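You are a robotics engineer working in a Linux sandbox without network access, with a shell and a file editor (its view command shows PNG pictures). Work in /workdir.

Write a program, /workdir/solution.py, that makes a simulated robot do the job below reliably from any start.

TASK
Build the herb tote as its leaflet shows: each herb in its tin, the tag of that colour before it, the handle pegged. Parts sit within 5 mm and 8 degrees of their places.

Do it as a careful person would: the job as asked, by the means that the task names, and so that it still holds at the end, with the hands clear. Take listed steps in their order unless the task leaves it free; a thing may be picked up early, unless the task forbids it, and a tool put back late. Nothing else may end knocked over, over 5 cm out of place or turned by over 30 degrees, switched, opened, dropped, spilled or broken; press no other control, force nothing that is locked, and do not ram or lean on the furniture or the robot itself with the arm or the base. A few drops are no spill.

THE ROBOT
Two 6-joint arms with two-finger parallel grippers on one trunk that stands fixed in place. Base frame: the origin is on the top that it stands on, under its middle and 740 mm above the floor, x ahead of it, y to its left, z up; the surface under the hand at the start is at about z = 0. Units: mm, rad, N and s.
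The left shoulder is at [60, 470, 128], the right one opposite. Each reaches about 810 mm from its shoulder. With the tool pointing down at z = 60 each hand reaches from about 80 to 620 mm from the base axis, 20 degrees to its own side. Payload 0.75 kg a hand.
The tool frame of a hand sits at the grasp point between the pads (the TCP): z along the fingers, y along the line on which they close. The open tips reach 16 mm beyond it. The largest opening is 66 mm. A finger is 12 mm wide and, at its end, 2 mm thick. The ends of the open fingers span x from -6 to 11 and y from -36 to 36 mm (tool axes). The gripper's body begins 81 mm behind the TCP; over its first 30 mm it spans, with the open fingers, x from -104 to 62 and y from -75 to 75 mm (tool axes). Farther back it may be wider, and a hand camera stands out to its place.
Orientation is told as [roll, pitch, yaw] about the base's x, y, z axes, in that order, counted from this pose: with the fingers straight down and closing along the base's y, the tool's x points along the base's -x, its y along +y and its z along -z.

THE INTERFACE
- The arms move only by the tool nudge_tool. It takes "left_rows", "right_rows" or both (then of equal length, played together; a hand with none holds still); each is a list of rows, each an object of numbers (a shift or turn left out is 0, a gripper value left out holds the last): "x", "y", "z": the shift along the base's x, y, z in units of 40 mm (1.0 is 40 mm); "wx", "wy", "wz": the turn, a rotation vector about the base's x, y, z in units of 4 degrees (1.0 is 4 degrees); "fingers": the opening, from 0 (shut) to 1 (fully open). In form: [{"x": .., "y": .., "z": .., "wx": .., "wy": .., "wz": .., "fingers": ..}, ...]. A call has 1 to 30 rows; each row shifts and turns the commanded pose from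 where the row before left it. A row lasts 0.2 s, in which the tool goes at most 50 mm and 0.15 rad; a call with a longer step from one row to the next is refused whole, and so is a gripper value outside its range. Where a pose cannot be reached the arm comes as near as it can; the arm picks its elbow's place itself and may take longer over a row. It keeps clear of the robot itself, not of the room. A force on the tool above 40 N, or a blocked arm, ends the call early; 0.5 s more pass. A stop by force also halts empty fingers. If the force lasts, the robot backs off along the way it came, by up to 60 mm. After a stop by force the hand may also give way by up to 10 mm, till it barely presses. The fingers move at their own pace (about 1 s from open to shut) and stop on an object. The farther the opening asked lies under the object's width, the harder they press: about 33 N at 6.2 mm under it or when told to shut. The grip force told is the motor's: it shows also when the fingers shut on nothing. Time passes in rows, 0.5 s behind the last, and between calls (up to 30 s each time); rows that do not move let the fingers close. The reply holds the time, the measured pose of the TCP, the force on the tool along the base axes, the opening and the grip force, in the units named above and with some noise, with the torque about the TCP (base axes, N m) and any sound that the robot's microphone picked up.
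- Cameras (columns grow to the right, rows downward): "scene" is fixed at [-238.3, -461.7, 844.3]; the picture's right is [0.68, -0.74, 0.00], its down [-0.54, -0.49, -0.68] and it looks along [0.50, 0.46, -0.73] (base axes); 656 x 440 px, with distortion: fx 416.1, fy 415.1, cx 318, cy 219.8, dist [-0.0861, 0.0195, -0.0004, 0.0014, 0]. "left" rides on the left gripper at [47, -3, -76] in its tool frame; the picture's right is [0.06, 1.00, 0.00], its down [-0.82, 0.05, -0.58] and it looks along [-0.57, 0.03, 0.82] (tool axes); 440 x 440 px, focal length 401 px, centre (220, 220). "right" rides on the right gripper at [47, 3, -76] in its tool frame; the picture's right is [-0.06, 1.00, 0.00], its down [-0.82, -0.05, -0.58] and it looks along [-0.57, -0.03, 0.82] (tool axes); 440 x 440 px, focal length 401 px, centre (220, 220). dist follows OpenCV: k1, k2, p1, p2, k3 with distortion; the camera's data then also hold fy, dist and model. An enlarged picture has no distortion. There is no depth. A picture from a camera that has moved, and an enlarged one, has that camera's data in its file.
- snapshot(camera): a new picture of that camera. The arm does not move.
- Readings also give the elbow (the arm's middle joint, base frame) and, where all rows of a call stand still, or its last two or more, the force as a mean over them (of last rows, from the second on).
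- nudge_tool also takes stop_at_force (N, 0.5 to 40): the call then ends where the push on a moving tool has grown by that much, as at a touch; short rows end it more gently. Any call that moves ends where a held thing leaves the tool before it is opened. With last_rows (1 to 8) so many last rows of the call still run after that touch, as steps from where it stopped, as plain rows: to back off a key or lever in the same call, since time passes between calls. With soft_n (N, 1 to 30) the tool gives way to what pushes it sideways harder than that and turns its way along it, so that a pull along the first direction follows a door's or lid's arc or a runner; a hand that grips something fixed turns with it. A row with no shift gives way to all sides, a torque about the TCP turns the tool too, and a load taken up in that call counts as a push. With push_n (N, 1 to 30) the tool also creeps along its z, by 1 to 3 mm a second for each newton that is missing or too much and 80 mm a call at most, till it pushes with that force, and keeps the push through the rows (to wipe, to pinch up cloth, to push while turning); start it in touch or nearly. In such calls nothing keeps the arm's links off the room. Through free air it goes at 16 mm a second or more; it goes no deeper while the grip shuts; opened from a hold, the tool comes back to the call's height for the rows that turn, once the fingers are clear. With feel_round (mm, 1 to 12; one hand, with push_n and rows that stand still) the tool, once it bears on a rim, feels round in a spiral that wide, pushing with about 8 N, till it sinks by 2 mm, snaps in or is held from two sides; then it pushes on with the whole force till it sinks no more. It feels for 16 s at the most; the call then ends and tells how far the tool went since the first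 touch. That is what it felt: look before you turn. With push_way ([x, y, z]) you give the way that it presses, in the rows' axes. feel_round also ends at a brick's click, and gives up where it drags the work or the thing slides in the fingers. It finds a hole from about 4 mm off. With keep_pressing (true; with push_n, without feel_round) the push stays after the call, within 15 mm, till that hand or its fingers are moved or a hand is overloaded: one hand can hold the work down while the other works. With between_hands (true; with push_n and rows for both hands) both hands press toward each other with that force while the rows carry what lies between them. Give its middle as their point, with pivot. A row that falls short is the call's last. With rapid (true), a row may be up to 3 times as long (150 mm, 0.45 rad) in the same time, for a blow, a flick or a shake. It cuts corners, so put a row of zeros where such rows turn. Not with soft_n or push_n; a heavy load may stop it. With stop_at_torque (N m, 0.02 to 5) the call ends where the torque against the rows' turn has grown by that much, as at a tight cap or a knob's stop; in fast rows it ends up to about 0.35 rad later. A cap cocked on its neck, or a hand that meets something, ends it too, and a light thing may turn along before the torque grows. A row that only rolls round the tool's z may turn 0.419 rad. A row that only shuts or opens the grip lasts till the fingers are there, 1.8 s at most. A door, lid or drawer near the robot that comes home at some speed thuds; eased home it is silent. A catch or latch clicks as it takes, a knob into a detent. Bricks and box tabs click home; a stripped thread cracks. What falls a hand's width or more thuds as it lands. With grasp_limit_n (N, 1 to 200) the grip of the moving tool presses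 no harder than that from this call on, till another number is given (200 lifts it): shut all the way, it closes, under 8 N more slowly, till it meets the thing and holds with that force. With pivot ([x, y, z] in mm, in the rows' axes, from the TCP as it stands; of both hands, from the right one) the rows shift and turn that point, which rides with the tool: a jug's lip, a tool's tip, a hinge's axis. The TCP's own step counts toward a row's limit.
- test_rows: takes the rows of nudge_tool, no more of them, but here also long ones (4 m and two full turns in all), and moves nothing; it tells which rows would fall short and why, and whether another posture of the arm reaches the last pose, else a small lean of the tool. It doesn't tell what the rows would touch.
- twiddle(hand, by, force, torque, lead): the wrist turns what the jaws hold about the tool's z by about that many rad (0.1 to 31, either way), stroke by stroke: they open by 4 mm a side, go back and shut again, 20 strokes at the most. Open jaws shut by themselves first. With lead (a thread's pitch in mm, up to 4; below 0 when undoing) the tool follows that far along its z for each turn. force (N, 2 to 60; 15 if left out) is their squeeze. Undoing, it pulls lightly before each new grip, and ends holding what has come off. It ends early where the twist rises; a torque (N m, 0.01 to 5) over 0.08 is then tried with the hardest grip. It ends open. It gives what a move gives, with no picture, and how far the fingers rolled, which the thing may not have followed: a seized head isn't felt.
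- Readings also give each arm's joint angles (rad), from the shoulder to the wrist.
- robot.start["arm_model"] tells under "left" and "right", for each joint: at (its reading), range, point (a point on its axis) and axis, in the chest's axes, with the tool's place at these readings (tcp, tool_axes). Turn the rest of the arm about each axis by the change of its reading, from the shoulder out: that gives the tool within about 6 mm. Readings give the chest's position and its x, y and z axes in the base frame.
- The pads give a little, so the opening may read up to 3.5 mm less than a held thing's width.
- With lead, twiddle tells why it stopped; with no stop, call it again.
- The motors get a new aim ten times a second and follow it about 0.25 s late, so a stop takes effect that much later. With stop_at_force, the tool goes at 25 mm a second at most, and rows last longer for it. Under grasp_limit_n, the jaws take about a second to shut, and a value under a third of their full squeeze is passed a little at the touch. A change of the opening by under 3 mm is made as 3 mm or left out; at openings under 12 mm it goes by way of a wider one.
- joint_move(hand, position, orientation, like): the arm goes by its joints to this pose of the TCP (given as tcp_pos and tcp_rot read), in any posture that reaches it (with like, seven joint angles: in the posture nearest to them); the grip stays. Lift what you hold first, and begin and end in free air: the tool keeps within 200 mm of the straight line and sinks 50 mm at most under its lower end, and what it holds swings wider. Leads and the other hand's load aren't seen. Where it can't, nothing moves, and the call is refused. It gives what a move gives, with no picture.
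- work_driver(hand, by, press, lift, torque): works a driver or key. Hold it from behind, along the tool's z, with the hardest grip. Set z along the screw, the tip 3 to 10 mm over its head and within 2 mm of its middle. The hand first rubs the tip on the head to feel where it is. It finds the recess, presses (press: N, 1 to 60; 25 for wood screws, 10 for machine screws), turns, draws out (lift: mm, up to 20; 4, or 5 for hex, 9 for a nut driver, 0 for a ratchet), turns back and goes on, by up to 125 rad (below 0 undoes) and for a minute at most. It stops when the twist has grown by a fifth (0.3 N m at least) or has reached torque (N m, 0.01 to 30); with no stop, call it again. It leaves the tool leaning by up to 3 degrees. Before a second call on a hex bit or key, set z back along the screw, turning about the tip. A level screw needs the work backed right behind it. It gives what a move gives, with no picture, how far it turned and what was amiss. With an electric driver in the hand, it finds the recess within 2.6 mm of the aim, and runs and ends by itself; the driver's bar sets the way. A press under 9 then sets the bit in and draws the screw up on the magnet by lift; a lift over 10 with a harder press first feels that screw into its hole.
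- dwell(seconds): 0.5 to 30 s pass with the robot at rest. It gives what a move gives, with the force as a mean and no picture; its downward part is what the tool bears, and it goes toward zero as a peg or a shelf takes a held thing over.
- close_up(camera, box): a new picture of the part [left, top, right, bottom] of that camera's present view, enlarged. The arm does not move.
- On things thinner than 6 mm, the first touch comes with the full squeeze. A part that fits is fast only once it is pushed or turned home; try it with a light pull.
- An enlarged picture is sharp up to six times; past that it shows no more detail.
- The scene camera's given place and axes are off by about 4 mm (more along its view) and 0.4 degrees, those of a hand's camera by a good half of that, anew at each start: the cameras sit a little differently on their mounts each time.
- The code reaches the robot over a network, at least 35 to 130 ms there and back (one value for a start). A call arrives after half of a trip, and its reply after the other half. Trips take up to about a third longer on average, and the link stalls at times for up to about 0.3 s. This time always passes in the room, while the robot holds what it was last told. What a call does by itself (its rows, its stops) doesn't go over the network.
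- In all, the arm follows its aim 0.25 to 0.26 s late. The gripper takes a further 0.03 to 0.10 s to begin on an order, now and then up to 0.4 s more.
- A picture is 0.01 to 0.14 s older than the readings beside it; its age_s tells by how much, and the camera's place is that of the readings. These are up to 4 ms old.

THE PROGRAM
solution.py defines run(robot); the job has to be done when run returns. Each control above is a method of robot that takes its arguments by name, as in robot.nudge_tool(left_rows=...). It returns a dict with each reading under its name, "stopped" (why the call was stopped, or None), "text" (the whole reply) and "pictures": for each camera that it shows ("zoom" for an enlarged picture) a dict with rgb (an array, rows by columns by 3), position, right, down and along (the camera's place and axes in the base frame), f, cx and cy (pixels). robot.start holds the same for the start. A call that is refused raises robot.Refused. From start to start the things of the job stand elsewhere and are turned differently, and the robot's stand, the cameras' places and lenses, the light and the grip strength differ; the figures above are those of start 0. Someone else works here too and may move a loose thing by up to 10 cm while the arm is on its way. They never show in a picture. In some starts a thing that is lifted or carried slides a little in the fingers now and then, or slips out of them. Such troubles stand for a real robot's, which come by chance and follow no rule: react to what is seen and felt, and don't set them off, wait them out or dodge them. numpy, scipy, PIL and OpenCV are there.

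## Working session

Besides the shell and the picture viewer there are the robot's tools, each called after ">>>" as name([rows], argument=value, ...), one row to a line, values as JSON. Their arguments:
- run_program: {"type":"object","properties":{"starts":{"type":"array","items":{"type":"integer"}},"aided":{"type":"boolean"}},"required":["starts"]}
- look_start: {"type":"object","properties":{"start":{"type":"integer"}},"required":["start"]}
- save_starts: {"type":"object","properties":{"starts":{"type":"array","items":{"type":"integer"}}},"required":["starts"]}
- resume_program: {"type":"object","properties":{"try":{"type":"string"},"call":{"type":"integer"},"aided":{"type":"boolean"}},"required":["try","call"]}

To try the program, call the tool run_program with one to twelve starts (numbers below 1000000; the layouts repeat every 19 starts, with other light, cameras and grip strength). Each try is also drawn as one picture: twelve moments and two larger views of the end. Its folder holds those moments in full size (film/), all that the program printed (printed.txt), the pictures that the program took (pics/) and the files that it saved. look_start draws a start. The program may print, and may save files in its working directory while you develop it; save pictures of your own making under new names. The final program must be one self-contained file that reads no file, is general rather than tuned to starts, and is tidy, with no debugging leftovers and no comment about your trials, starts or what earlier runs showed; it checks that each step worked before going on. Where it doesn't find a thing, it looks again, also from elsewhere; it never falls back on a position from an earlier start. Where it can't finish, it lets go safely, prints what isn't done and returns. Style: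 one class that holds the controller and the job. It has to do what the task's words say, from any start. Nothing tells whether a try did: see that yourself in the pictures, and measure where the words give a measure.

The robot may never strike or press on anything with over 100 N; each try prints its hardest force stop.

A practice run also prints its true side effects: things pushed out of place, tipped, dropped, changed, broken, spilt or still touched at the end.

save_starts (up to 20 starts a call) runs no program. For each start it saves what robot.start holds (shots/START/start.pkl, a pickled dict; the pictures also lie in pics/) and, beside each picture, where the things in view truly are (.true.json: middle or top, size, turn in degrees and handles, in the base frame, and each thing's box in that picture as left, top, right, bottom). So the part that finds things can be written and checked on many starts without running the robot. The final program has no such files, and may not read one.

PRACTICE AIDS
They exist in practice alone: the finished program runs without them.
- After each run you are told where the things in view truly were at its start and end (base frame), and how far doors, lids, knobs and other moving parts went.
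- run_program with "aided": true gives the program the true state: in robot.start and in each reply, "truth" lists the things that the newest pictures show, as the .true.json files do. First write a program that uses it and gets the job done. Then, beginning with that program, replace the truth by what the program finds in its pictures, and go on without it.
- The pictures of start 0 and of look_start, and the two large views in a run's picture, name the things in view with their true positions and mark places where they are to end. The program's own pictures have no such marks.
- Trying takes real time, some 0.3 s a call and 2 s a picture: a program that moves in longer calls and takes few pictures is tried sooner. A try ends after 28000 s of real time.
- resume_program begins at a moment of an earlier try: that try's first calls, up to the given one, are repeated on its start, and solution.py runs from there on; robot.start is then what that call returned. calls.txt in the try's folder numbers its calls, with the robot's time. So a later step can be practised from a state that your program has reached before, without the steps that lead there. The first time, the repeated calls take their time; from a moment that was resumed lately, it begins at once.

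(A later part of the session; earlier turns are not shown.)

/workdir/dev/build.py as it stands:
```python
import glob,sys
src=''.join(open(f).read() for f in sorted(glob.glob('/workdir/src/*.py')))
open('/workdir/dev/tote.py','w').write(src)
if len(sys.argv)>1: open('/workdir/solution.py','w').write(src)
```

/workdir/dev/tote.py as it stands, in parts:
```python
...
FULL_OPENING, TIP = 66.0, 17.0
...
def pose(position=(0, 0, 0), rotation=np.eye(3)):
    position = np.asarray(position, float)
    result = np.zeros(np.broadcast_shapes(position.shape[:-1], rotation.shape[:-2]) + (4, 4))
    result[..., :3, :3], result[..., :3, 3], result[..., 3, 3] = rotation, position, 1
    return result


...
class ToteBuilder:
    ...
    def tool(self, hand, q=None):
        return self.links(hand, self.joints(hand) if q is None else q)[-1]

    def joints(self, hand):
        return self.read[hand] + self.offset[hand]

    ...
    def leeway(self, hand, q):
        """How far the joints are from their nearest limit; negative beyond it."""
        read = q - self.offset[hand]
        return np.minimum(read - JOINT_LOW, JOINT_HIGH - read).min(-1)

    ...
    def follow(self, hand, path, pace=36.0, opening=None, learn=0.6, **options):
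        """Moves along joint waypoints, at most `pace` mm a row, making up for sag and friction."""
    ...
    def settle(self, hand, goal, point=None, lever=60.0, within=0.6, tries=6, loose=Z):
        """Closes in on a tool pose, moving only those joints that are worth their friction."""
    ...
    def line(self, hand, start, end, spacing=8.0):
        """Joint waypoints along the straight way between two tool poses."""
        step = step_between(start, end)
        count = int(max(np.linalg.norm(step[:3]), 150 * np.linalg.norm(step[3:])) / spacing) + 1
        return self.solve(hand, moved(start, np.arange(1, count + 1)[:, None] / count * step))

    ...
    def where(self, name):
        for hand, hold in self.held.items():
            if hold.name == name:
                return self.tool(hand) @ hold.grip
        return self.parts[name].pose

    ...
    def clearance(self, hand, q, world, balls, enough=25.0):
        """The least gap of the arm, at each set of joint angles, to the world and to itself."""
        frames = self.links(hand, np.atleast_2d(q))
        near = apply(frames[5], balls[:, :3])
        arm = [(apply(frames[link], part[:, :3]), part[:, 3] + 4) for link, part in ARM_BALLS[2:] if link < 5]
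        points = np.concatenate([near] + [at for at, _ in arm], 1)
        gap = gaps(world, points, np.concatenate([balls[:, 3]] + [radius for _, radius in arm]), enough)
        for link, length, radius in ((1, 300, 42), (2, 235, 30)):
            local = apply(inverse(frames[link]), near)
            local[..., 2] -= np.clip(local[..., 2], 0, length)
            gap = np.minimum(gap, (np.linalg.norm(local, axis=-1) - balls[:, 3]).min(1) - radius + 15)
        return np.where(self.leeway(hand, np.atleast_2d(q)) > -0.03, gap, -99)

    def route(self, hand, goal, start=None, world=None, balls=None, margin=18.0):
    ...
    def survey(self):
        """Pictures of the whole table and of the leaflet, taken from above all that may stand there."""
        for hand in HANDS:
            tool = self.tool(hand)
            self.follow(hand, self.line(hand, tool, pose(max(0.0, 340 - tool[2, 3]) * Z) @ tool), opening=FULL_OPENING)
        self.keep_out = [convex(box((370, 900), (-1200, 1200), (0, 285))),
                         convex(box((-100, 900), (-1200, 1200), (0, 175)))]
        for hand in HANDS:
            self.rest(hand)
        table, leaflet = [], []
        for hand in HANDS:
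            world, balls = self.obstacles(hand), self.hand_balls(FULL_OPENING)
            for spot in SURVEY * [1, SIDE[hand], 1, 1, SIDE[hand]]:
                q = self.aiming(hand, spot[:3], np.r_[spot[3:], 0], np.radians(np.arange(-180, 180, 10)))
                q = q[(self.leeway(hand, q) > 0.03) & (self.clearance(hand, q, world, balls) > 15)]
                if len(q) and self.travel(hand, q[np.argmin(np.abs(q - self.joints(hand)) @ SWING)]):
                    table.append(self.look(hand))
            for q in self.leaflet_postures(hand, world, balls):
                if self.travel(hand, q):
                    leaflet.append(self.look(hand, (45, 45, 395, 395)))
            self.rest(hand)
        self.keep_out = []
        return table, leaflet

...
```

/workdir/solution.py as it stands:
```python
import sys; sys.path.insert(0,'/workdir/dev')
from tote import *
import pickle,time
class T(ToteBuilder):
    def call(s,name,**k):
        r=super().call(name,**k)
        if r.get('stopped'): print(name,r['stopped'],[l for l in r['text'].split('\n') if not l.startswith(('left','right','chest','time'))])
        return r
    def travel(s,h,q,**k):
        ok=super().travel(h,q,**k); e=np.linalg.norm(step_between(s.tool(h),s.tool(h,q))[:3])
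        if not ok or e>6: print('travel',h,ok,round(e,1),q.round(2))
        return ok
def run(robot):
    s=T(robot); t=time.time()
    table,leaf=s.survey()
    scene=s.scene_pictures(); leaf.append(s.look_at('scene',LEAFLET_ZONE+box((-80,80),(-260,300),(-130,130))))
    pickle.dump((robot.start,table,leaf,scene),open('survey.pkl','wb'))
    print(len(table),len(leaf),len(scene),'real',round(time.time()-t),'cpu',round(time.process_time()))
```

View /workdir/view/a.png

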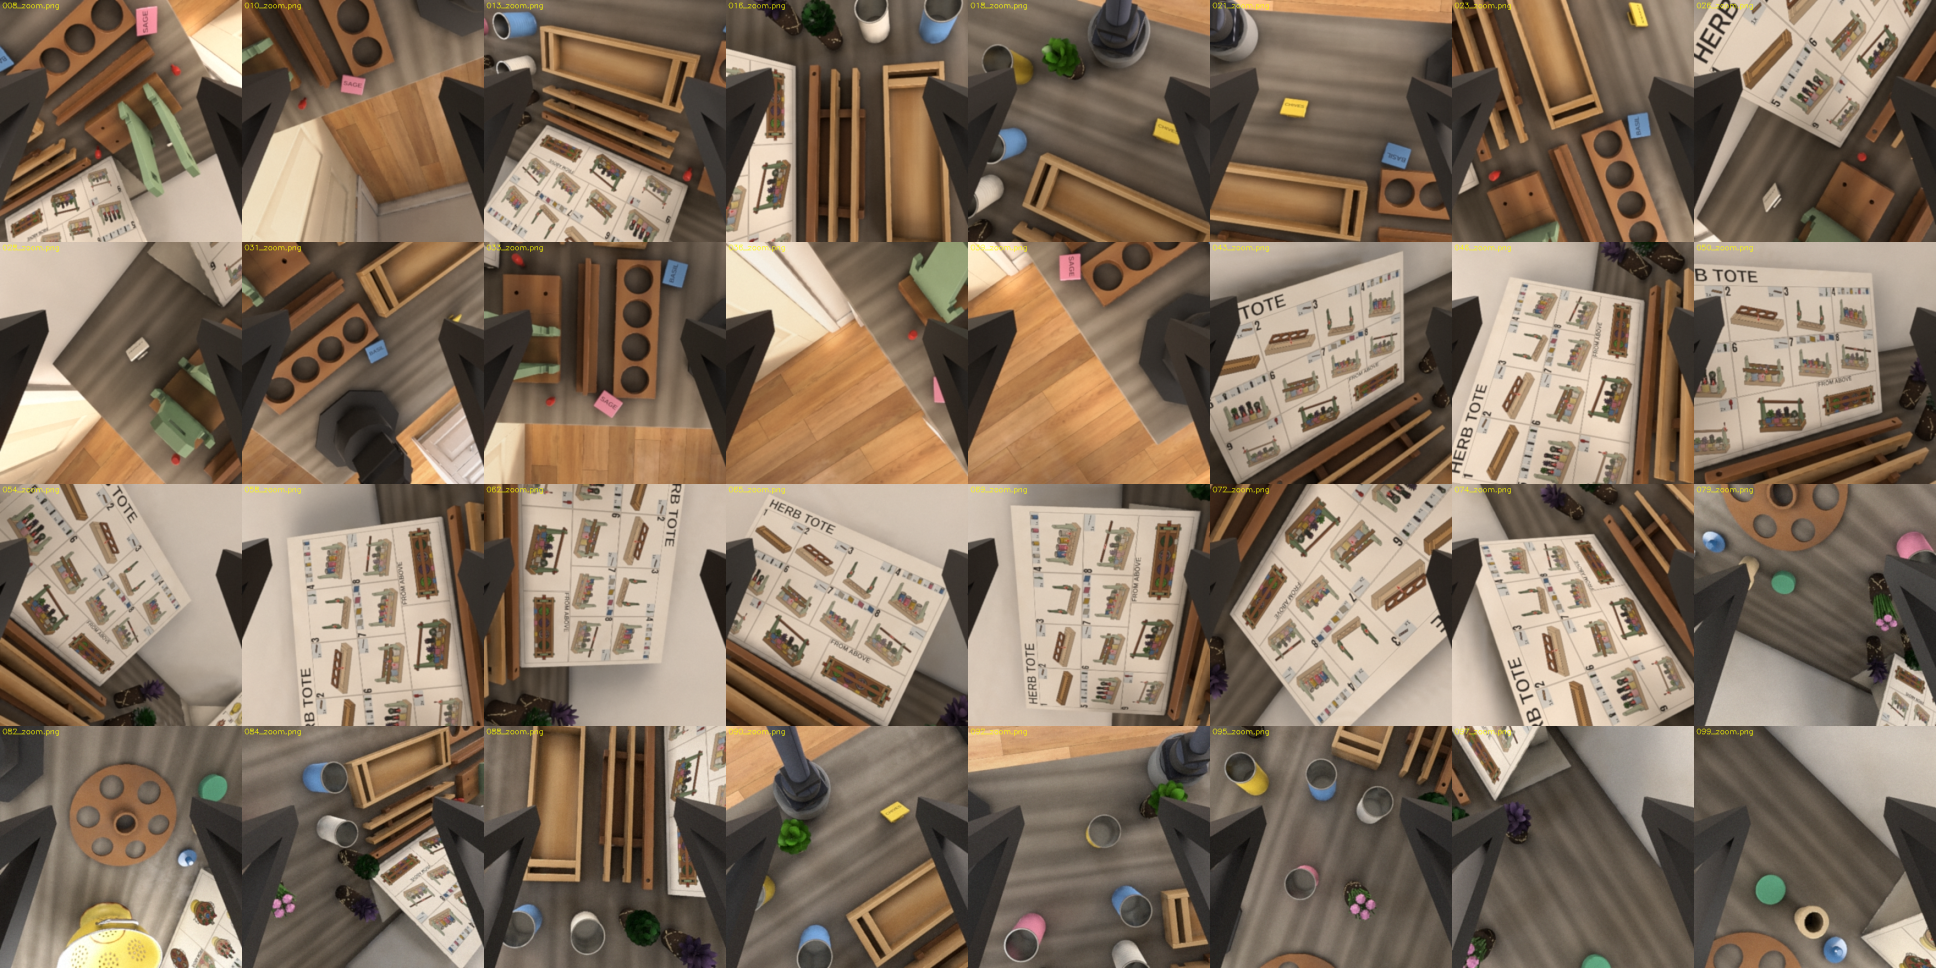

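>>> run_program(starts=[19,20,21,22,23,25,26,27,28])

```text
start 19: the program ran to its end; ended at 140 s after 63 calls; force stops 0; side effects: none; picture: runs/012_start19/film.png
truly, at the start (base frame, mm): pine tote floor middle [254.0, 60.0, 18.0], turned -92.0 degrees; four-hole tin holder middle [219.0, 385.0, 8.0], turned -90.0 degrees; green end board middle [443.0, 459.0, 115.0], turned -83.0 degrees; pine slat middle [372.0, 6.0, 22.0], turned -92.0 degrees; pink herb tag middle [344.0, 569.0, 9.0], turned 72.0 degrees; green end board middle [451.0, 395.0, 115.0], turned -83.0 degrees; pine slat middle [412.0, 5.0, 22.0], turned -92.0 degrees; chive plug middle [402.0, -223.0, 74.0], turned -104.0 degrees; basil plug middle [281.0, -380.0, 63.0], turned 11.0 degrees; blue herb tin middle [370.0, -388.0, 40.0], turned -127.0 degrees; tote handle middle [452.0, 3.0, 26.0], turned -92.0 degrees; blue herb tag middle [273.0, 345.0, 15.0], turned 94.0 degrees; red wooden peg middle [554.0, 412.0, 20.0], turned 171.0 degrees; purple sage plug middle [321.0, -272.0, 66.0], turned -7.0 degrees; red wooden peg middle [55.0, 311.0, 20.0], turned -72.0 degrees; yellow herb tin middle [601.0, -251.0, 40.0], turned -100.0 degrees
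truly, at the end (base frame, mm): pine tote floor middle [254.0, 60.0, 18.0], turned -92.0 degrees; four-hole tin holder middle [219.0, 385.0, 8.0], turned -90.0 degrees; green end board middle [443.0, 459.0, 115.0], turned -83.0 degrees; pine slat middle [372.0, 6.0, 22.0], turned -92.0 degrees; pink herb tag middle [344.0, 569.0, 9.0], turned 72.0 degrees; green end board middle [451.0, 395.0, 115.0], turned -83.0 degrees; pine slat middle [412.0, 5.0, 22.0], turned -92.0 degrees; chive plug middle [402.0, -223.0, 74.0], turned -104.0 degrees; basil plug middle [281.0, -380.0, 63.0], turned 11.0 degrees; blue herb tin middle [370.0, -388.0, 40.0], turned -127.0 degrees; tote handle middle [452.0, 3.0, 26.0], turned -92.0 degrees; blue herb tag middle [273.0, 345.0, 15.0], turned 94.0 degrees; red wooden peg middle [554.0, 412.0, 20.0], turned 171.0 degrees; purple sage plug middle [321.0, -272.0, 66.0], turned -7.0 degrees; red wooden peg middle [55.0, 311.0, 20.0], turned -72.0 degrees; yellow herb tin middle [601.0, -251.0, 40.0], turned -100.0 degrees
travel right False 505.1 [-0.3 -0.5  1.6  0.   1.7  0. ]
travel left False 229.9 [-0.64  0.24  0.89 -0.02  1.82  0.05]
travel left False 335.0 [-0.46 -0.03  1.18 -0.38  0.95 -2.7 ]
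travel right False 491.2 [-0.45 -0.4   1.53  0.14  2.09 -0.82]
travel right False 417.4 [ 0.02 -0.41  1.56  0.05  2.1   1.02]
travel right False 259.1 [ 1.05 -0.36  1.51 -0.27  1.93 -0.22]
travel right False 88.1 [0.77 0.54 0.5  0.59 1.86 1.72]
travel right False 137.4 [1.15 0.34 0.86 0.65 1.99 1.3 ]
travel right False 222.8 [ 0.92 -0.18  1.51  0.61  2.05  1.15]
travel right False 229.6 [ 1.05 -0.02  1.27 -0.65  2.02 -1.55]
travel right False 350.4 [ 0.64  0.55  0.47 -0.77  2.04 -1.46]
travel right False 501.0 [ 0.24  0.45  0.66 -0.71  2.04 -1.23]
travel right False 388.5 [ 0.29  0.01  1.08 -0.18  2.06 -2.48]
travel right False 448.7 [ 0.35 -0.17  1.44 -0.64  2.04 -1.49]
travel right False 641.8 [-0.27  0.31  0.86 -0.59  2.08 -1.29]
travel right False 606.4 [-0.54 -0.35  1.66 -0.57  2.11 -1.24]
travel right False 173.0 [ 1.45  0.57  0.63 -1.07  1.2  -2.84]
travel right False 124.8 [ 1.34  0.27  1.21 -0.79  0.83  2.85]
travel right False 197.0 [ 0.89 -0.04  1.46 -0.37  0.47 -2.83]
travel right False 163.9 [ 0.97 -0.33  1.96 -0.31  0.92  0.14]
travel right False 194.3 [ 0.73 -0.27  1.74  0.56  0.34  2.36]
travel right False 221.7 [ 0.1  -0.28  2.    1.25  1.42  0.11]
travel right False 275.8 [0.32 0.31 0.61 1.01 1.61 1.57]
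travel right False 87.9 [ 1.63 -0.17  2.13 -1.81  1.34 -1.03]
travel right False 233.2 [ 0.78 -0.69  2.47 -2.38  0.34 -0.21]
travel right False 65.1 [ 1.02 -0.38  2.35  2.84  0.26 -0.88]
travel right False 502.6 [-0.3 -0.5  1.6  0.   1.7  0. ]
13 9 10 real 62 cpu 6

start 20: the program ran to its end; ended at 138 s after 63 calls; force stops 0; side effects: none; picture: runs/012_start20/film.png
truly, at the start (base frame, mm): pine tote floor middle [242.0, 52.0, 18.0], turned -86.0 degrees; four-hole tin holder middle [212.0, 418.0, 8.0], turned -92.0 degrees; green end board middle [426.0, 447.0, 115.0], turned -90.0 degrees; pine slat middle [367.0, 50.0, 22.0], turned -95.0 degrees; pink herb tag middle [398.0, 566.0, 9.0], turned -36.0 degrees; green end board middle [426.0, 382.0, 115.0], turned -90.0 degrees; pine slat middle [407.0, 46.0, 22.0], turned -95.0 degrees; chive plug middle [206.0, -302.0, 74.0], turned -89.0 degrees; basil plug middle [462.0, -206.0, 63.0], turned -97.0 degrees; blue herb tin middle [131.0, -106.0, 40.0], turned -167.0 degrees; tote handle middle [447.0, 42.0, 26.0], turned -95.0 degrees; blue herb tag middle [325.0, 536.0, 8.0], turned 172.0 degrees; purple sage plug middle [415.0, -302.0, 66.0], turned -106.0 degrees; red wooden peg middle [518.0, 323.0, 20.0], turned -107.0 degrees; yellow herb tin middle [206.0, -416.0, 40.0], turned 29.0 degrees; pink herb tin middle [346.0, -194.0, 40.0], turned 84.0 degrees
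truly, at the end (base frame, mm): pine tote floor middle [242.0, 52.0, 18.0], turned -86.0 degrees; four-hole tin holder middle [212.0, 418.0, 8.0], turned -92.0 degrees; green end board middle [426.0, 447.0, 115.0], turned -90.0 degrees; pine slat middle [367.0, 50.0, 22.0], turned -95.0 degrees; pink herb tag middle [398.0, 566.0, 9.0], turned -36.0 degrees; green end board middle [426.0, 382.0, 115.0], turned -90.0 degrees; pine slat middle [407.0, 46.0, 22.0], turned -95.0 degrees; chive plug middle [206.0, -302.0, 74.0], turned -89.0 degrees; basil plug middle [462.0, -206.0, 63.0], turned -97.0 degrees; blue herb tin middle [131.0, -106.0, 40.0], turned -167.0 degrees; tote handle middle [447.0, 42.0, 26.0], turned -95.0 degrees; blue herb tag middle [325.0, 536.0, 8.0], turned 172.0 degrees; red wooden peg middle [515.0, 363.0, 20.0], turned -132.0 degrees; purple sage plug middle [415.0, -302.0, 66.0], turned -106.0 degrees; red wooden peg middle [518.0, 323.0, 20.0], turned -107.0 degrees; yellow herb tin middle [206.0, -416.0, 40.0], turned 29.0 degrees
travel right False 501.5 [-0.3 -0.5  1.6  0.   1.7  0. ]
travel left False 231.0 [-0.64  0.24  0.89 -0.02  1.82  0.05]
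travel left False 337.1 [-0.46 -0.03  1.18 -0.38  0.95 -2.7 ]
travel right False 488.5 [-0.46 -0.4   1.53  0.14  2.1  -0.83]
travel right False 413.4 [ 0.02 -0.42  1.56  0.05  2.1   1.02]
travel right False 256.9 [ 1.04 -0.36  1.51 -0.27  1.93 -0.23]
travel right False 77.4 [0.77 0.53 0.5  0.6  1.86 1.72]
travel right False 143.0 [1.15 0.34 0.86 0.65 1.99 1.3 ]
travel right False 224.1 [ 0.92 -0.18  1.51  0.61  2.05  1.16]
travel right False 224.4 [ 1.05 -0.02  1.26 -0.65  2.03 -1.55]
travel right False 343.4 [ 0.64  0.55  0.46 -0.78  2.05 -1.47]
travel right False 495.2 [ 0.24  0.45  0.65 -0.71  2.05 -1.23]
travel right False 383.2 [ 0.29  0.01  1.07 -0.18  2.06 -2.48]
travel right False 444.9 [ 0.35 -0.17  1.43 -0.64  2.04 -1.5 ]
travel right False 637.7 [-0.27  0.31  0.85 -0.6   2.08 -1.3 ]
travel right False 605.0 [-0.54 -0.35  1.66 -0.57  2.11 -1.25]
travel right False 169.5 [ 1.45  0.58  0.62 -1.07  1.21 -2.85]
travel right False 123.7 [ 1.34  0.27  1.21 -0.79  0.83  2.85]
travel right False 186.0 [ 0.89 -0.04  1.46 -0.38  0.47 -2.83]
travel right False 163.9 [ 0.97 -0.33  1.97 -0.31  0.92  0.14]
travel right False 183.1 [ 0.73 -0.27  1.74  0.55  0.34  2.37]
travel right False 216.7 [ 0.1  -0.28  2.    1.25  1.42  0.11]
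travel right False 264.1 [0.32 0.31 0.61 1.01 1.61 1.57]
travel right False 85.2 [ 1.63 -0.17  2.13 -1.81  1.34 -1.03]
travel right False 228.1 [ 0.78 -0.69  2.47 -2.37  0.34 -0.22]
travel right False 66.4 [ 1.02 -0.38  2.35  2.85  0.26 -0.89]
travel right False 498.5 [-0.3 -0.5  1.6  0.   1.7  0. ]
13 9 10 real 61 cpu 6

start 21: the program ran to its end; ended at 338 s after 131 calls; force stops 0; side effects: none; picture: runs/012_start21/film.png
truly, at the start (base frame, mm): pine tote floor middle [284.0, 0.0, 18.0], turned -90.0 degrees; four-hole tin holder middle [183.0, 273.0, 8.0], turned -180.0 degrees; green end board middle [469.0, 410.0, 115.0], turned -90.0 degrees; pine slat middle [397.0, -18.0, 22.0], turned -88.0 degrees; pink herb tag middle [583.0, 461.0, 9.0], turned -97.0 degrees; green end board middle [469.0, 345.0, 115.0], turned -90.0 degrees; pine slat middle [437.0, -17.0, 22.0], turned -88.0 degrees; chive plug middle [521.0, -257.0, 74.0], turned 26.0 degrees; basil plug middle [399.0, -301.0, 63.0], turned 112.0 degrees; blue herb tin middle [255.0, -416.0, 40.0], turned -52.0 degrees; tote handle middle [477.0, -15.0, 26.0], turned -88.0 degrees; blue herb tag middle [232.0, 388.0, 9.0], turned -51.0 degrees; red wooden peg middle [490.0, 203.0, 20.0], turned 35.0 degrees; purple sage plug middle [82.0, -110.0, 66.0], turned -125.0 degrees; red wooden peg middle [360.0, 142.0, 20.0], turned 36.0 degrees; yellow herb tin middle [137.0, 64.0, 40.0], turned 42.0 degrees
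truly, at the end (base frame, mm): pine tote floor middle [284.0, 0.0, 18.0], turned -90.0 degrees; four-hole tin holder middle [183.0, 273.0, 8.0], turned -180.0 degrees; green end board middle [469.0, 410.0, 115.0], turned -90.0 degrees; pine slat middle [397.0, -18.0, 22.0], turned -88.0 degrees; pink herb tag middle [583.0, 461.0, 9.0], turned -97.0 degrees; green end board middle [469.0, 345.0, 115.0], turned -90.0 degrees; pine slat middle [437.0, -17.0, 22.0], turned -88.0 degrees; chive plug middle [521.0, -257.0, 74.0], turned 26.0 degrees; basil plug middle [399.0, -301.0, 63.0], turned 112.0 degrees; blue herb tin middle [255.0, -416.0, 40.0], turned -52.0 degrees; tote handle middle [477.0, -15.0, 26.0], turned -88.0 degrees; blue herb tag middle [232.0, 388.0, 9.0], turned -51.0 degrees; red wooden peg middle [490.0, 203.0, 20.0], turned 35.0 degrees; purple sage plug middle [82.0, -110.0, 66.0], turned -125.0 degrees; red wooden peg middle [360.0, 142.0, 20.0], turned 36.0 degrees; yellow herb tin middle [137.0, 64.0, 40.0], turned 42.0 degrees
travel right True 6.3 [ 0.91  0.46  0.56 -0.31  1.09 -2.84]
26 21 10 real 124 cpu 2

start 22: the program ran to its end; ended at 354 s after 133 calls; force stops 0; side effects: none; picture: runs/012_start22/film.png
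truly, at the start (base frame, mm): pine tote floor middle [233.0, 4.0, 18.0], turned 65.0 degrees; four-hole tin holder middle [248.0, 367.0, 8.0], turned 89.0 degrees; green end board middle [468.0, 402.0, 115.0], turned -92.0 degrees; pine slat middle [404.0, 3.0, 22.0], turned -92.0 degrees; pink herb tag middle [300.0, 200.0, 8.0], turned -175.0 degrees; green end board middle [466.0, 337.0, 115.0], turned -92.0 degrees; pine slat middle [444.0, 2.0, 22.0], turned -92.0 degrees; chive plug middle [538.0, -368.0, 74.0], turned 31.0 degrees; basil plug middle [192.0, -357.0, 63.0], turned 90.0 degrees; blue herb tin middle [385.0, -231.0, 40.0], turned 151.0 degrees; tote handle middle [484.0, 1.0, 26.0], turned -92.0 degrees; blue herb tag middle [165.0, 291.0, 9.0], turned -10.0 degrees; red wooden peg middle [679.0, 323.0, 20.0], turned -57.0 degrees; purple sage plug middle [520.0, -273.0, 66.0], turned -87.0 degrees; red wooden peg middle [668.0, 260.0, 20.0], turned 108.0 degrees; yellow herb tin middle [315.0, -497.0, 40.0], turned -106.0 degrees
truly, at the end (base frame, mm): pine tote floor middle [233.0, 4.0, 18.0], turned 65.0 degrees; four-hole tin holder middle [248.0, 367.0, 8.0], turned 89.0 degrees; green end board middle [468.0, 402.0, 115.0], turned -92.0 degrees; pine slat middle [404.0, 3.0, 22.0], turned -92.0 degrees; pink herb tag middle [300.0, 200.0, 8.0], turned -175.0 degrees; green end board middle [466.0, 337.0, 115.0], turned -92.0 degrees; pine slat middle [444.0, 2.0, 22.0], turned -92.0 degrees; chive plug middle [538.0, -368.0, 74.0], turned 31.0 degrees; basil plug middle [192.0, -357.0, 63.0], turned 90.0 degrees; blue herb tin middle [385.0, -231.0, 40.0], turned 151.0 degrees; tote handle middle [484.0, 1.0, 26.0], turned -92.0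 degrees; blue herb tag middle [165.0, 291.0, 9.0], turned -10.0 degrees; red wooden peg middle [679.0, 323.0, 20.0], turned -57.0 degrees; purple sage plug middle [520.0, -273.0, 66.0], turned -87.0 degrees; red wooden peg middle [668.0, 260.0, 20.0], turned 108.0 degrees; yellow herb tin middle [315.0, -497.0, 40.0], turned -106.0 degrees
travel right False 422.4 [-0.3 -0.5  1.6  0.   1.7  0. ]
26 21 10 real 131 cpu 2

start 23: the program ran to its end; ended at 322 s after 128 calls; force stops 0; side effects: none; picture: runs/012_start23/film.png
truly, at the start (base frame, mm): pine tote floor middle [275.0, 57.0, 18.0], turned -84.0 degrees; four-hole tin holder middle [276.0, 425.0, 8.0], turned -90.0 degrees; green end board middle [458.0, 488.0, 115.0], turned -92.0 degrees; pine slat middle [395.0, 87.0, 22.0], turned -98.0 degrees; pink herb tag middle [288.0, 381.0, 15.0], turned -136.0 degrees; green end board middle [457.0, 423.0, 115.0], turned -92.0 degrees; pine slat middle [435.0, 81.0, 22.0], turned -98.0 degrees; chive plug middle [452.0, -319.0, 74.0], turned -93.0 degrees; basil plug middle [379.0, -396.0, 63.0], turned 125.0 degrees; blue herb tin middle [121.0, 27.0, 40.0], turned -95.0 degrees; tote handle middle [471.0, 21.0, 26.0], turned 87.0 degrees; blue herb tag middle [605.0, 435.0, 9.0], turned -121.0 degrees; red wooden peg middle [545.0, 536.0, 20.0], turned -160.0 degrees; purple sage plug middle [335.0, -161.0, 66.0], turned -176.0 degrees; yellow herb tin middle [86.0, -152.0, 40.0], turned -25.0 degrees; pink herb tin middle [282.0, -425.0, 40.0], turned -86.0 degrees
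truly, at the end (base frame, mm): pine tote floor middle [275.0, 57.0, 18.0], turned -84.0 degrees; four-hole tin holder middle [276.0, 425.0, 8.0], turned -90.0 degrees; green end board middle [458.0, 488.0, 115.0], turned -92.0 degrees; pine slat middle [395.0, 87.0, 22.0], turned -98.0 degrees; pink herb tag middle [288.0, 381.0, 15.0], turned -136.0 degrees; green end board middle [457.0, 423.0, 115.0], turned -92.0 degrees; pine slat middle [435.0, 81.0, 22.0], turned -98.0 degrees; chive plug middle [452.0, -319.0, 74.0], turned -93.0 degrees; basil plug middle [379.0, -396.0, 63.0], turned 125.0 degrees; blue herb tin middle [121.0, 27.0, 40.0], turned -95.0 degrees; tote handle middle [471.0, 21.0, 26.0], turned 87.0 degrees; blue herb tag middle [605.0, 435.0, 9.0], turned -121.0 degrees; red wooden peg middle [545.0, 536.0, 20.0], turned -160.0 degrees; purple sage plug middle [335.0, -161.0, 66.0], turned -176.0 degrees; red wooden peg middle [193.0, 282.0, 20.0], turned 23.0 degrees; yellow herb tin middle [86.0, -152.0, 40.0], turned -25.0 degrees
travel right True 12.3 [-0.3 -0.5  1.6  0.   1.7  0. ]
26 21 10 real 121 cpu 2

start 25: the program ran to its end; ended at 177 s after 72 calls; force stops 0; side effects: none; picture: runs/012_start25/film.png
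truly, at the start (base frame, mm): pine tote floor middle [292.0, 5.0, 18.0], turned -90.0 degrees; four-hole tin holder middle [269.0, 335.0, 8.0], turned -90.0 degrees; green end board middle [513.0, 409.0, 115.0], turned -94.0 degrees; pine slat middle [390.0, 2.0, 22.0], turned -89.0 degrees; pink herb tag middle [208.0, 331.0, 10.0], turned -37.0 degrees; green end board middle [508.0, 345.0, 115.0], turned -94.0 degrees; pine slat middle [430.0, 2.0, 22.0], turned -89.0 degrees; chive plug middle [404.0, -223.0, 74.0], turned 82.0 degrees; basil plug middle [328.0, -375.0, 63.0], turned -102.0 degrees; blue herb tin middle [475.0, -307.0, 40.0], turned 153.0 degrees; tote handle middle [470.0, 3.0, 26.0], turned -89.0 degrees; blue herb tag middle [203.0, 408.0, 9.0], turned -8.0 degrees; purple sage plug middle [151.0, -73.0, 66.0], turned 89.0 degrees; red wooden peg middle [199.0, 17.0, 20.0], turned 70.0 degrees; yellow herb tin middle [211.0, -281.0, 40.0], turned -63.0 degrees; pink herb tin middle [307.0, -239.0, 40.0], turned 105.0 degrees
truly, at the end (base frame, mm): pine tote floor middle [292.0, 5.0, 18.0], turned -90.0 degrees; four-hole tin holder middle [269.0, 335.0, 8.0], turned -90.0 degrees; green end board middle [513.0, 409.0, 115.0], turned -94.0 degrees; pine slat middle [390.0, 2.0, 22.0], turned -89.0 degrees; pink herb tag middle [208.0, 331.0, 10.0], turned -37.0 degrees; green end board middle [508.0, 345.0, 115.0], turned -94.0 degrees; pine slat middle [430.0, 2.0, 22.0], turned -89.0 degrees; chive plug middle [404.0, -223.0, 74.0], turned 82.0 degrees; basil plug middle [328.0, -375.0, 63.0], turned -102.0 degrees; blue herb tin middle [475.0, -307.0, 40.0], turned 153.0 degrees; tote handle middle [470.0, 3.0, 26.0], turned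 -89.0 degrees; blue herb tag middle [203.0, 408.0, 9.0], turned -8.0 degrees; red wooden peg middle [463.0, 464.0, 20.0], turned 169.0 degrees; purple sage plug middle [151.0, -73.0, 66.0], turned 89.0 degrees; red wooden peg middle [199.0, 17.0, 20.0], turned 70.0 degrees; yellow herb tin middle [211.0, -281.0, 40.0], turned -63.0 degrees
travel right False 453.0 [-0.3 -0.5  1.6  0.   1.7  0. ]
travel left True 8.0 [-1.64  0.66  0.73  1.46  1.55  2.59]
travel right False 445.0 [-0.45 -0.4   1.54  0.14  2.09 -0.82]
travel right False 371.7 [ 0.02 -0.41  1.56  0.05  2.1   1.02]
travel right False 228.6 [ 0.96 -0.36  1.49 -0.16  1.94 -0.12]
travel right False 54.3 [0.77 0.55 0.48 0.6  1.87 1.73]
travel right False 205.9 [1.15 0.35 0.86 0.65 1.99 1.3 ]
travel right False 235.2 [ 0.92 -0.17  1.51  0.61  2.05  1.16]
travel right False 174.0 [ 1.05 -0.02  1.27 -0.65  2.03 -1.55]
travel right False 266.8 [ 0.64  0.54  0.49 -0.77  2.04 -1.46]
travel right False 423.7 [ 0.24  0.44  0.67 -0.71  2.04 -1.22]
travel right False 321.2 [ 0.28  0.01  1.08 -0.18  2.05 -2.48]
travel right False 390.4 [ 0.35 -0.18  1.44 -0.64  2.04 -1.49]
travel right False 577.1 [-0.27  0.31  0.86 -0.59  2.08 -1.29]
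travel right False 568.6 [-0.54 -0.35  1.66 -0.57  2.11 -1.24]
travel right False 45.5 [ 1.22  0.56  0.55 -0.64  1.91 -0.01]
travel right False 252.7 [ 1.45  0.87  0.58 -1.31  1.17 -2.88]
travel right False 292.6 [ 1.63  0.76  0.68 -1.06  1.28  2.69]
travel right False 149.5 [ 1.71  0.01  1.94 -1.22  1.71  0.25]
travel right False 119.7 [ 1.29 -0.45  2.16 -0.67  0.31  2.42]
travel right False 56.4 [ 0.94 -0.38  2.08  0.7   0.34  1.  ]
travel right False 163.9 [ 0.91 -0.37  1.68 -0.49  0.51 -2.59]
travel right False 81.2 [ 1.13 -0.42  2.44 -2.85  0.47 -1.15]
travel right False 112.1 [ 0.52 -0.42  2.36  2.33  0.63  0.55]
travel right False 159.7 [ 0.1  -0.28  1.97  1.21  1.43  0.1 ]
travel right False 449.5 [-0.3 -0.5  1.6  0.   1.7  0. ]
13 11 10 real 72 cpu 5

start 26: the program ran to its end; ended at 172 s after 70 calls; force stops 0; side effects: none; picture: runs/012_start26/film.png
truly, at the start (base frame, mm): pine tote floor middle [308.0, 4.0, 18.0], turned -87.0 degrees; four-hole tin holder middle [275.0, 326.0, 8.0], turned -87.0 degrees; green end board middle [458.0, 402.0, 115.0], turned -84.0 degrees; pine slat middle [404.0, -6.0, 22.0], turned -90.0 degrees; green end board middle [465.0, 337.0, 115.0], turned -84.0 degrees; pine slat middle [444.0, -6.0, 22.0], turned -90.0 degrees; chive plug middle [468.0, -242.0, 74.0], turned -148.0 degrees; basil plug middle [167.0, -333.0, 63.0], turned -25.0 degrees; blue herb tin middle [288.0, -459.0, 40.0], turned 127.0 degrees; tote handle middle [484.0, -6.0, 26.0], turned -90.0 degrees; blue herb tag middle [140.0, 234.0, 9.0], turned 133.0 degrees; red wooden peg middle [480.0, 483.0, 20.0], turned -84.0 degrees; purple sage plug middle [262.0, -269.0, 66.0], turned 161.0 degrees; red wooden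 peg middle [123.0, 54.0, 20.0], turned 41.0 degrees; yellow herb tin middle [342.0, -219.0, 40.0], turned 98.0 degrees; pink herb tin middle [440.0, -336.0, 40.0], turned -117.0 degrees
truly, at the end (base frame, mm): pine tote floor middle [308.0, 4.0, 18.0], turned -87.0 degrees; four-hole tin holder middle [275.0, 326.0, 8.0], turned -87.0 degrees; green end board middle [458.0, 402.0, 115.0], turned -84.0 degrees; pine slat middle [404.0, -6.0, 22.0], turned -90.0 degrees; pink herb tag middle [208.0, 363.0, 8.0], turned -94.0 degrees; green end board middle [465.0, 337.0, 115.0], turned -84.0 degrees; pine slat middle [444.0, -6.0, 22.0], turned -90.0 degrees; chive plug middle [468.0, -242.0, 74.0], turned -148.0 degrees; basil plug middle [167.0, -333.0, 63.0], turned -25.0 degrees; blue herb tin middle [288.0, -459.0, 40.0], turned 127.0 degrees; tote handle middle [484.0, -6.0, 26.0], turned -90.0 degrees; blue herb tag middle [140.0, 234.0, 9.0], turned 133.0 degrees; red wooden peg middle [480.0, 483.0, 20.0], turned -84.0 degrees; purple sage plug middle [262.0, -269.0, 66.0], turned 161.0 degrees; red wooden peg middle [123.0, 54.0, 20.0], turned 41.0 degrees; yellow herb tin middle [342.0, -219.0, 40.0], turned 98.0 degrees
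travel right False 471.2 [-0.3 -0.5  1.6  0.   1.7  0. ]
travel left True 6.7 [-1.64  0.66  0.74  1.46  1.55  2.58]
travel right False 463.9 [-0.45 -0.4   1.54  0.14  2.09 -0.82]
travel right False 390.7 [ 0.02 -0.41  1.56  0.05  2.1   1.02]
travel right False 247.1 [ 0.96 -0.36  1.49 -0.16  1.94 -0.13]
travel right False 38.1 [0.77 0.54 0.5  0.6  1.86 1.72]
travel right False 209.2 [1.15 0.34 0.86 0.65 1.99 1.3 ]
travel right False 250.6 [ 0.92 -0.18  1.51  0.61  2.05  1.15]
travel right False 191.8 [ 1.05 -0.02  1.27 -0.65  2.03 -1.55]
travel right False 276.9 [ 0.64  0.54  0.48 -0.77  2.04 -1.46]
travel right False 437.4 [ 0.24  0.45  0.66 -0.71  2.04 -1.23]
travel right False 337.0 [ 0.29  0.01  1.08 -0.18  2.05 -2.48]
travel right False 408.0 [ 0.35 -0.18  1.44 -0.64  2.04 -1.49]
travel right False 594.0 [-0.27  0.31  0.86 -0.59  2.08 -1.29]
travel right False 587.7 [-0.54 -0.35  1.66 -0.57  2.11 -1.24]
travel right False 27.6 [ 1.09  0.22  0.97 -0.32  1.68  0.18]
travel right False 163.1 [ 0.82  0.1   1.26 -0.29  0.61 -2.66]
travel right False 176.0 [ 1.46  0.44  1.42 -1.67  1.01 -2.19]
travel right False 110.2 [ 1.49  0.85  0.51 -1.5   1.83 -1.09]
travel right False 202.1 [ 1.4   0.59  0.63 -0.81  1.16  2.84]
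travel right False 153.3 [ 1.5  -0.23  1.88 -0.97  0.63  2.84]
travel right False 155.0 [ 1.67 -0.12  2.11 -1.35  1.61  0.1 ]
travel right False 102.0 [ 1.27 -0.32  2.3  -2.33  0.39 -1.88]
travel right False 161.6 [ 0.64 -0.52  2.12  0.49  0.91  0.03]
travel right False 174.8 [ 0.55 -0.63  2.4   2.53  0.34  0.8 ]
travel right False 467.5 [-0.3 -0.5  1.6  0.   1.7  0. ]
13 11 10 real 74 cpu 7

start 27: the program ran to its end; ended at 327 s after 127 calls; force stops 0; side effects: none; picture: runs/012_start27/film.png
truly, at the start (base frame, mm): pine tote floor middle [195.0, 14.0, 18.0], turned 122.0 degrees; four-hole tin holder middle [256.0, 340.0, 8.0], turned -91.0 degrees; green end board middle [469.0, 410.0, 115.0], turned -90.0 degrees; pine slat middle [364.0, -5.0, 22.0], turned -88.0 degrees; pink herb tag middle [584.0, 386.0, 9.0], turned -3.0 degrees; green end board middle [469.0, 345.0, 115.0], turned -90.0 degrees; pine slat middle [404.0, -4.0, 22.0], turned -88.0 degrees; chive plug middle [417.0, -391.0, 74.0], turned 101.0 degrees; basil plug middle [314.0, -507.0, 63.0], turned -39.0 degrees; blue herb tin middle [139.0, -316.0, 40.0], turned -23.0 degrees; tote handle middle [444.0, -2.0, 26.0], turned -88.0 degrees; blue herb tag middle [379.0, 504.0, 9.0], turned 75.0 degrees; red wooden peg middle [577.0, 239.0, 20.0], turned -52.0 degrees; purple sage plug middle [570.0, -305.0, 66.0], turned -160.0 degrees; red wooden peg middle [174.0, 248.0, 20.0], turned -63.0 degrees; yellow herb tin middle [257.0, -331.0, 40.0], turned -39.0 degrees
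truly, at the end (base frame, mm): pine tote floor middle [195.0, 14.0, 18.0], turned 122.0 degrees; four-hole tin holder middle [256.0, 340.0, 8.0], turned -91.0 degrees; green end board middle [469.0, 410.0, 115.0], turned -90.0 degrees; pine slat middle [364.0, -5.0, 22.0], turned -88.0 degrees; pink herb tag middle [584.0, 386.0, 9.0], turned -3.0 degrees; green end board middle [469.0, 345.0, 115.0], turned -90.0 degrees; pine slat middle [404.0, -4.0, 22.0], turned -88.0 degrees; chive plug middle [417.0, -391.0, 74.0], turned 101.0 degrees; basil plug middle [314.0, -507.0, 63.0], turned -39.0 degrees; blue herb tin middle [139.0, -316.0, 40.0], turned -23.0 degrees; tote handle middle [444.0, -2.0, 26.0], turned -88.0 degrees; blue herb tag middle [379.0, 504.0, 9.0], turned 75.0 degrees; red wooden peg middle [577.0, 239.0, 20.0], turned -52.0 degrees; purple sage plug middle [570.0, -305.0, 66.0], turned -160.0 degrees; yellow herb tin middle [257.0, -331.0, 40.0], turned -39.0 degrees; pink herb tin middle [185.0, -199.0, 40.0], turned -179.0 degrees
travel right True 20.7 [-0.3 -0.5  1.6  0.   1.7  0. ]
travel left True 7.1 [-1.48  0.61  0.67  0.96  1.42 -2.8 ]
travel right True 6.5 [-0.33 -0.49  1.59  0.    1.96 -1.04]
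26 21 10 real 123 cpu 2

start 28: the program ran to its end; ended at 308 s after 127 calls; force stops 0; side effects: none; picture: runs/012_start28/film.png
truly, at the start (base frame, mm): pine tote floor middle [263.0, 178.0, 18.0], turned -90.0 degrees; four-hole tin holder middle [269.0, 535.0, 8.0], turned -90.0 degrees; green end board middle [472.0, 637.0, 115.0], turned -93.0 degrees; pine slat middle [404.0, 195.0, 22.0], turned -87.0 degrees; pink herb tag middle [168.0, 563.0, 9.0], turned 71.0 degrees; green end board middle [468.0, 572.0, 115.0], turned -93.0 degrees; pine slat middle [444.0, 197.0, 22.0], turned -87.0 degrees; chive plug middle [583.0, -67.0, 74.0], turned -82.0 degrees; basil plug middle [115.0, -277.0, 63.0], turned 38.0 degrees; blue herb tin middle [287.0, -132.0, 40.0], turned -115.0 degrees; tote handle middle [520.0, 154.0, 9.0], turned -89.0 degrees; blue herb tag middle [596.0, 630.0, 9.0], turned -63.0 degrees; red wooden peg middle [110.0, 350.0, 20.0], turned 19.0 degrees; purple sage plug middle [522.0, -181.0, 66.0], turned -31.0 degrees; red wooden peg middle [334.0, 693.0, 20.0], turned -176.0 degrees; yellow herb tin middle [408.0, -215.0, 40.0], turned -43.0 degrees
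truly, at the end (base frame, mm): pine tote floor middle [263.0, 178.0, 18.0], turned -90.0 degrees; four-hole tin holder middle [269.0, 535.0, 8.0], turned -90.0 degrees; green end board middle [472.0, 637.0, 115.0], turned -93.0 degrees; pine slat middle [404.0, 195.0, 22.0], turned -87.0 degrees; pink herb tag middle [168.0, 563.0, 9.0], turned 71.0 degrees; green end board middle [468.0, 572.0, 115.0], turned -93.0 degrees; pine slat middle [444.0, 197.0, 22.0], turned -87.0 degrees; chive plug middle [583.0, -67.0, 74.0], turned -82.0 degrees; basil plug middle [115.0, -277.0, 63.0], turned 38.0 degrees; blue herb tin middle [287.0, -132.0, 40.0], turned -115.0 degrees; tote handle middle [520.0, 154.0, 9.0], turned -89.0 degrees; blue herb tag middle [596.0, 630.0, 9.0], turned -63.0 degrees; red wooden peg middle [110.0, 350.0, 20.0], turned 19.0 degrees; purple sage plug middle [522.0, -181.0, 66.0], turned -31.0 degrees; red wooden peg middle [334.0, 693.0, 20.0], turned -176.0 degrees; yellow herb tin middle [408.0, -215.0, 40.0], turned -43.0 degrees
travel left True 9.7 [-1.48  0.61  0.66  0.96  1.42 -2.8 ]
travel left True 6.8 [-0.03  0.34  0.53 -1.15  1.96 -1.34]
26 21 10 real 117 cpu 2
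```

```bash
cd /workdir; python3 - <<'E'
p='/workdir/src/35_survey.py'; s=open(p).read()
s=s.replace("""            tool = self.tool(hand)
            self.follow(hand, self.line(hand, tool, pose(max(0.0, 340 - tool[2, 3]) * Z) @ tool), opening=FULL_OPENING)
""","""            raised = self.joints(hand) + np.outer(np.arange(0.1, 0.7, 0.05), [0, -1, 0.1, 0, 0.4, 0])
            high = self.tool(hand, raised)[:, 2, 3] > 335
            self.follow(hand, [raised[high.argmax() if high.any() else -1]], opening=FULL_OPENING)
""")
open(p,'w').write(s)
p='/workdir/src/25_world.py'; s=open(p).read()
s=s.replace("        return np.where(self.leeway(hand, np.atleast_2d(q)) > -0.03, gap, -99)\n","        return gap\n")
open(p,'w').write(s)
E
python3 dev/build.py; sed -i 's/if not ok or e>6/if not ok or e>15/' solution.py
```

```text
(no output)
```

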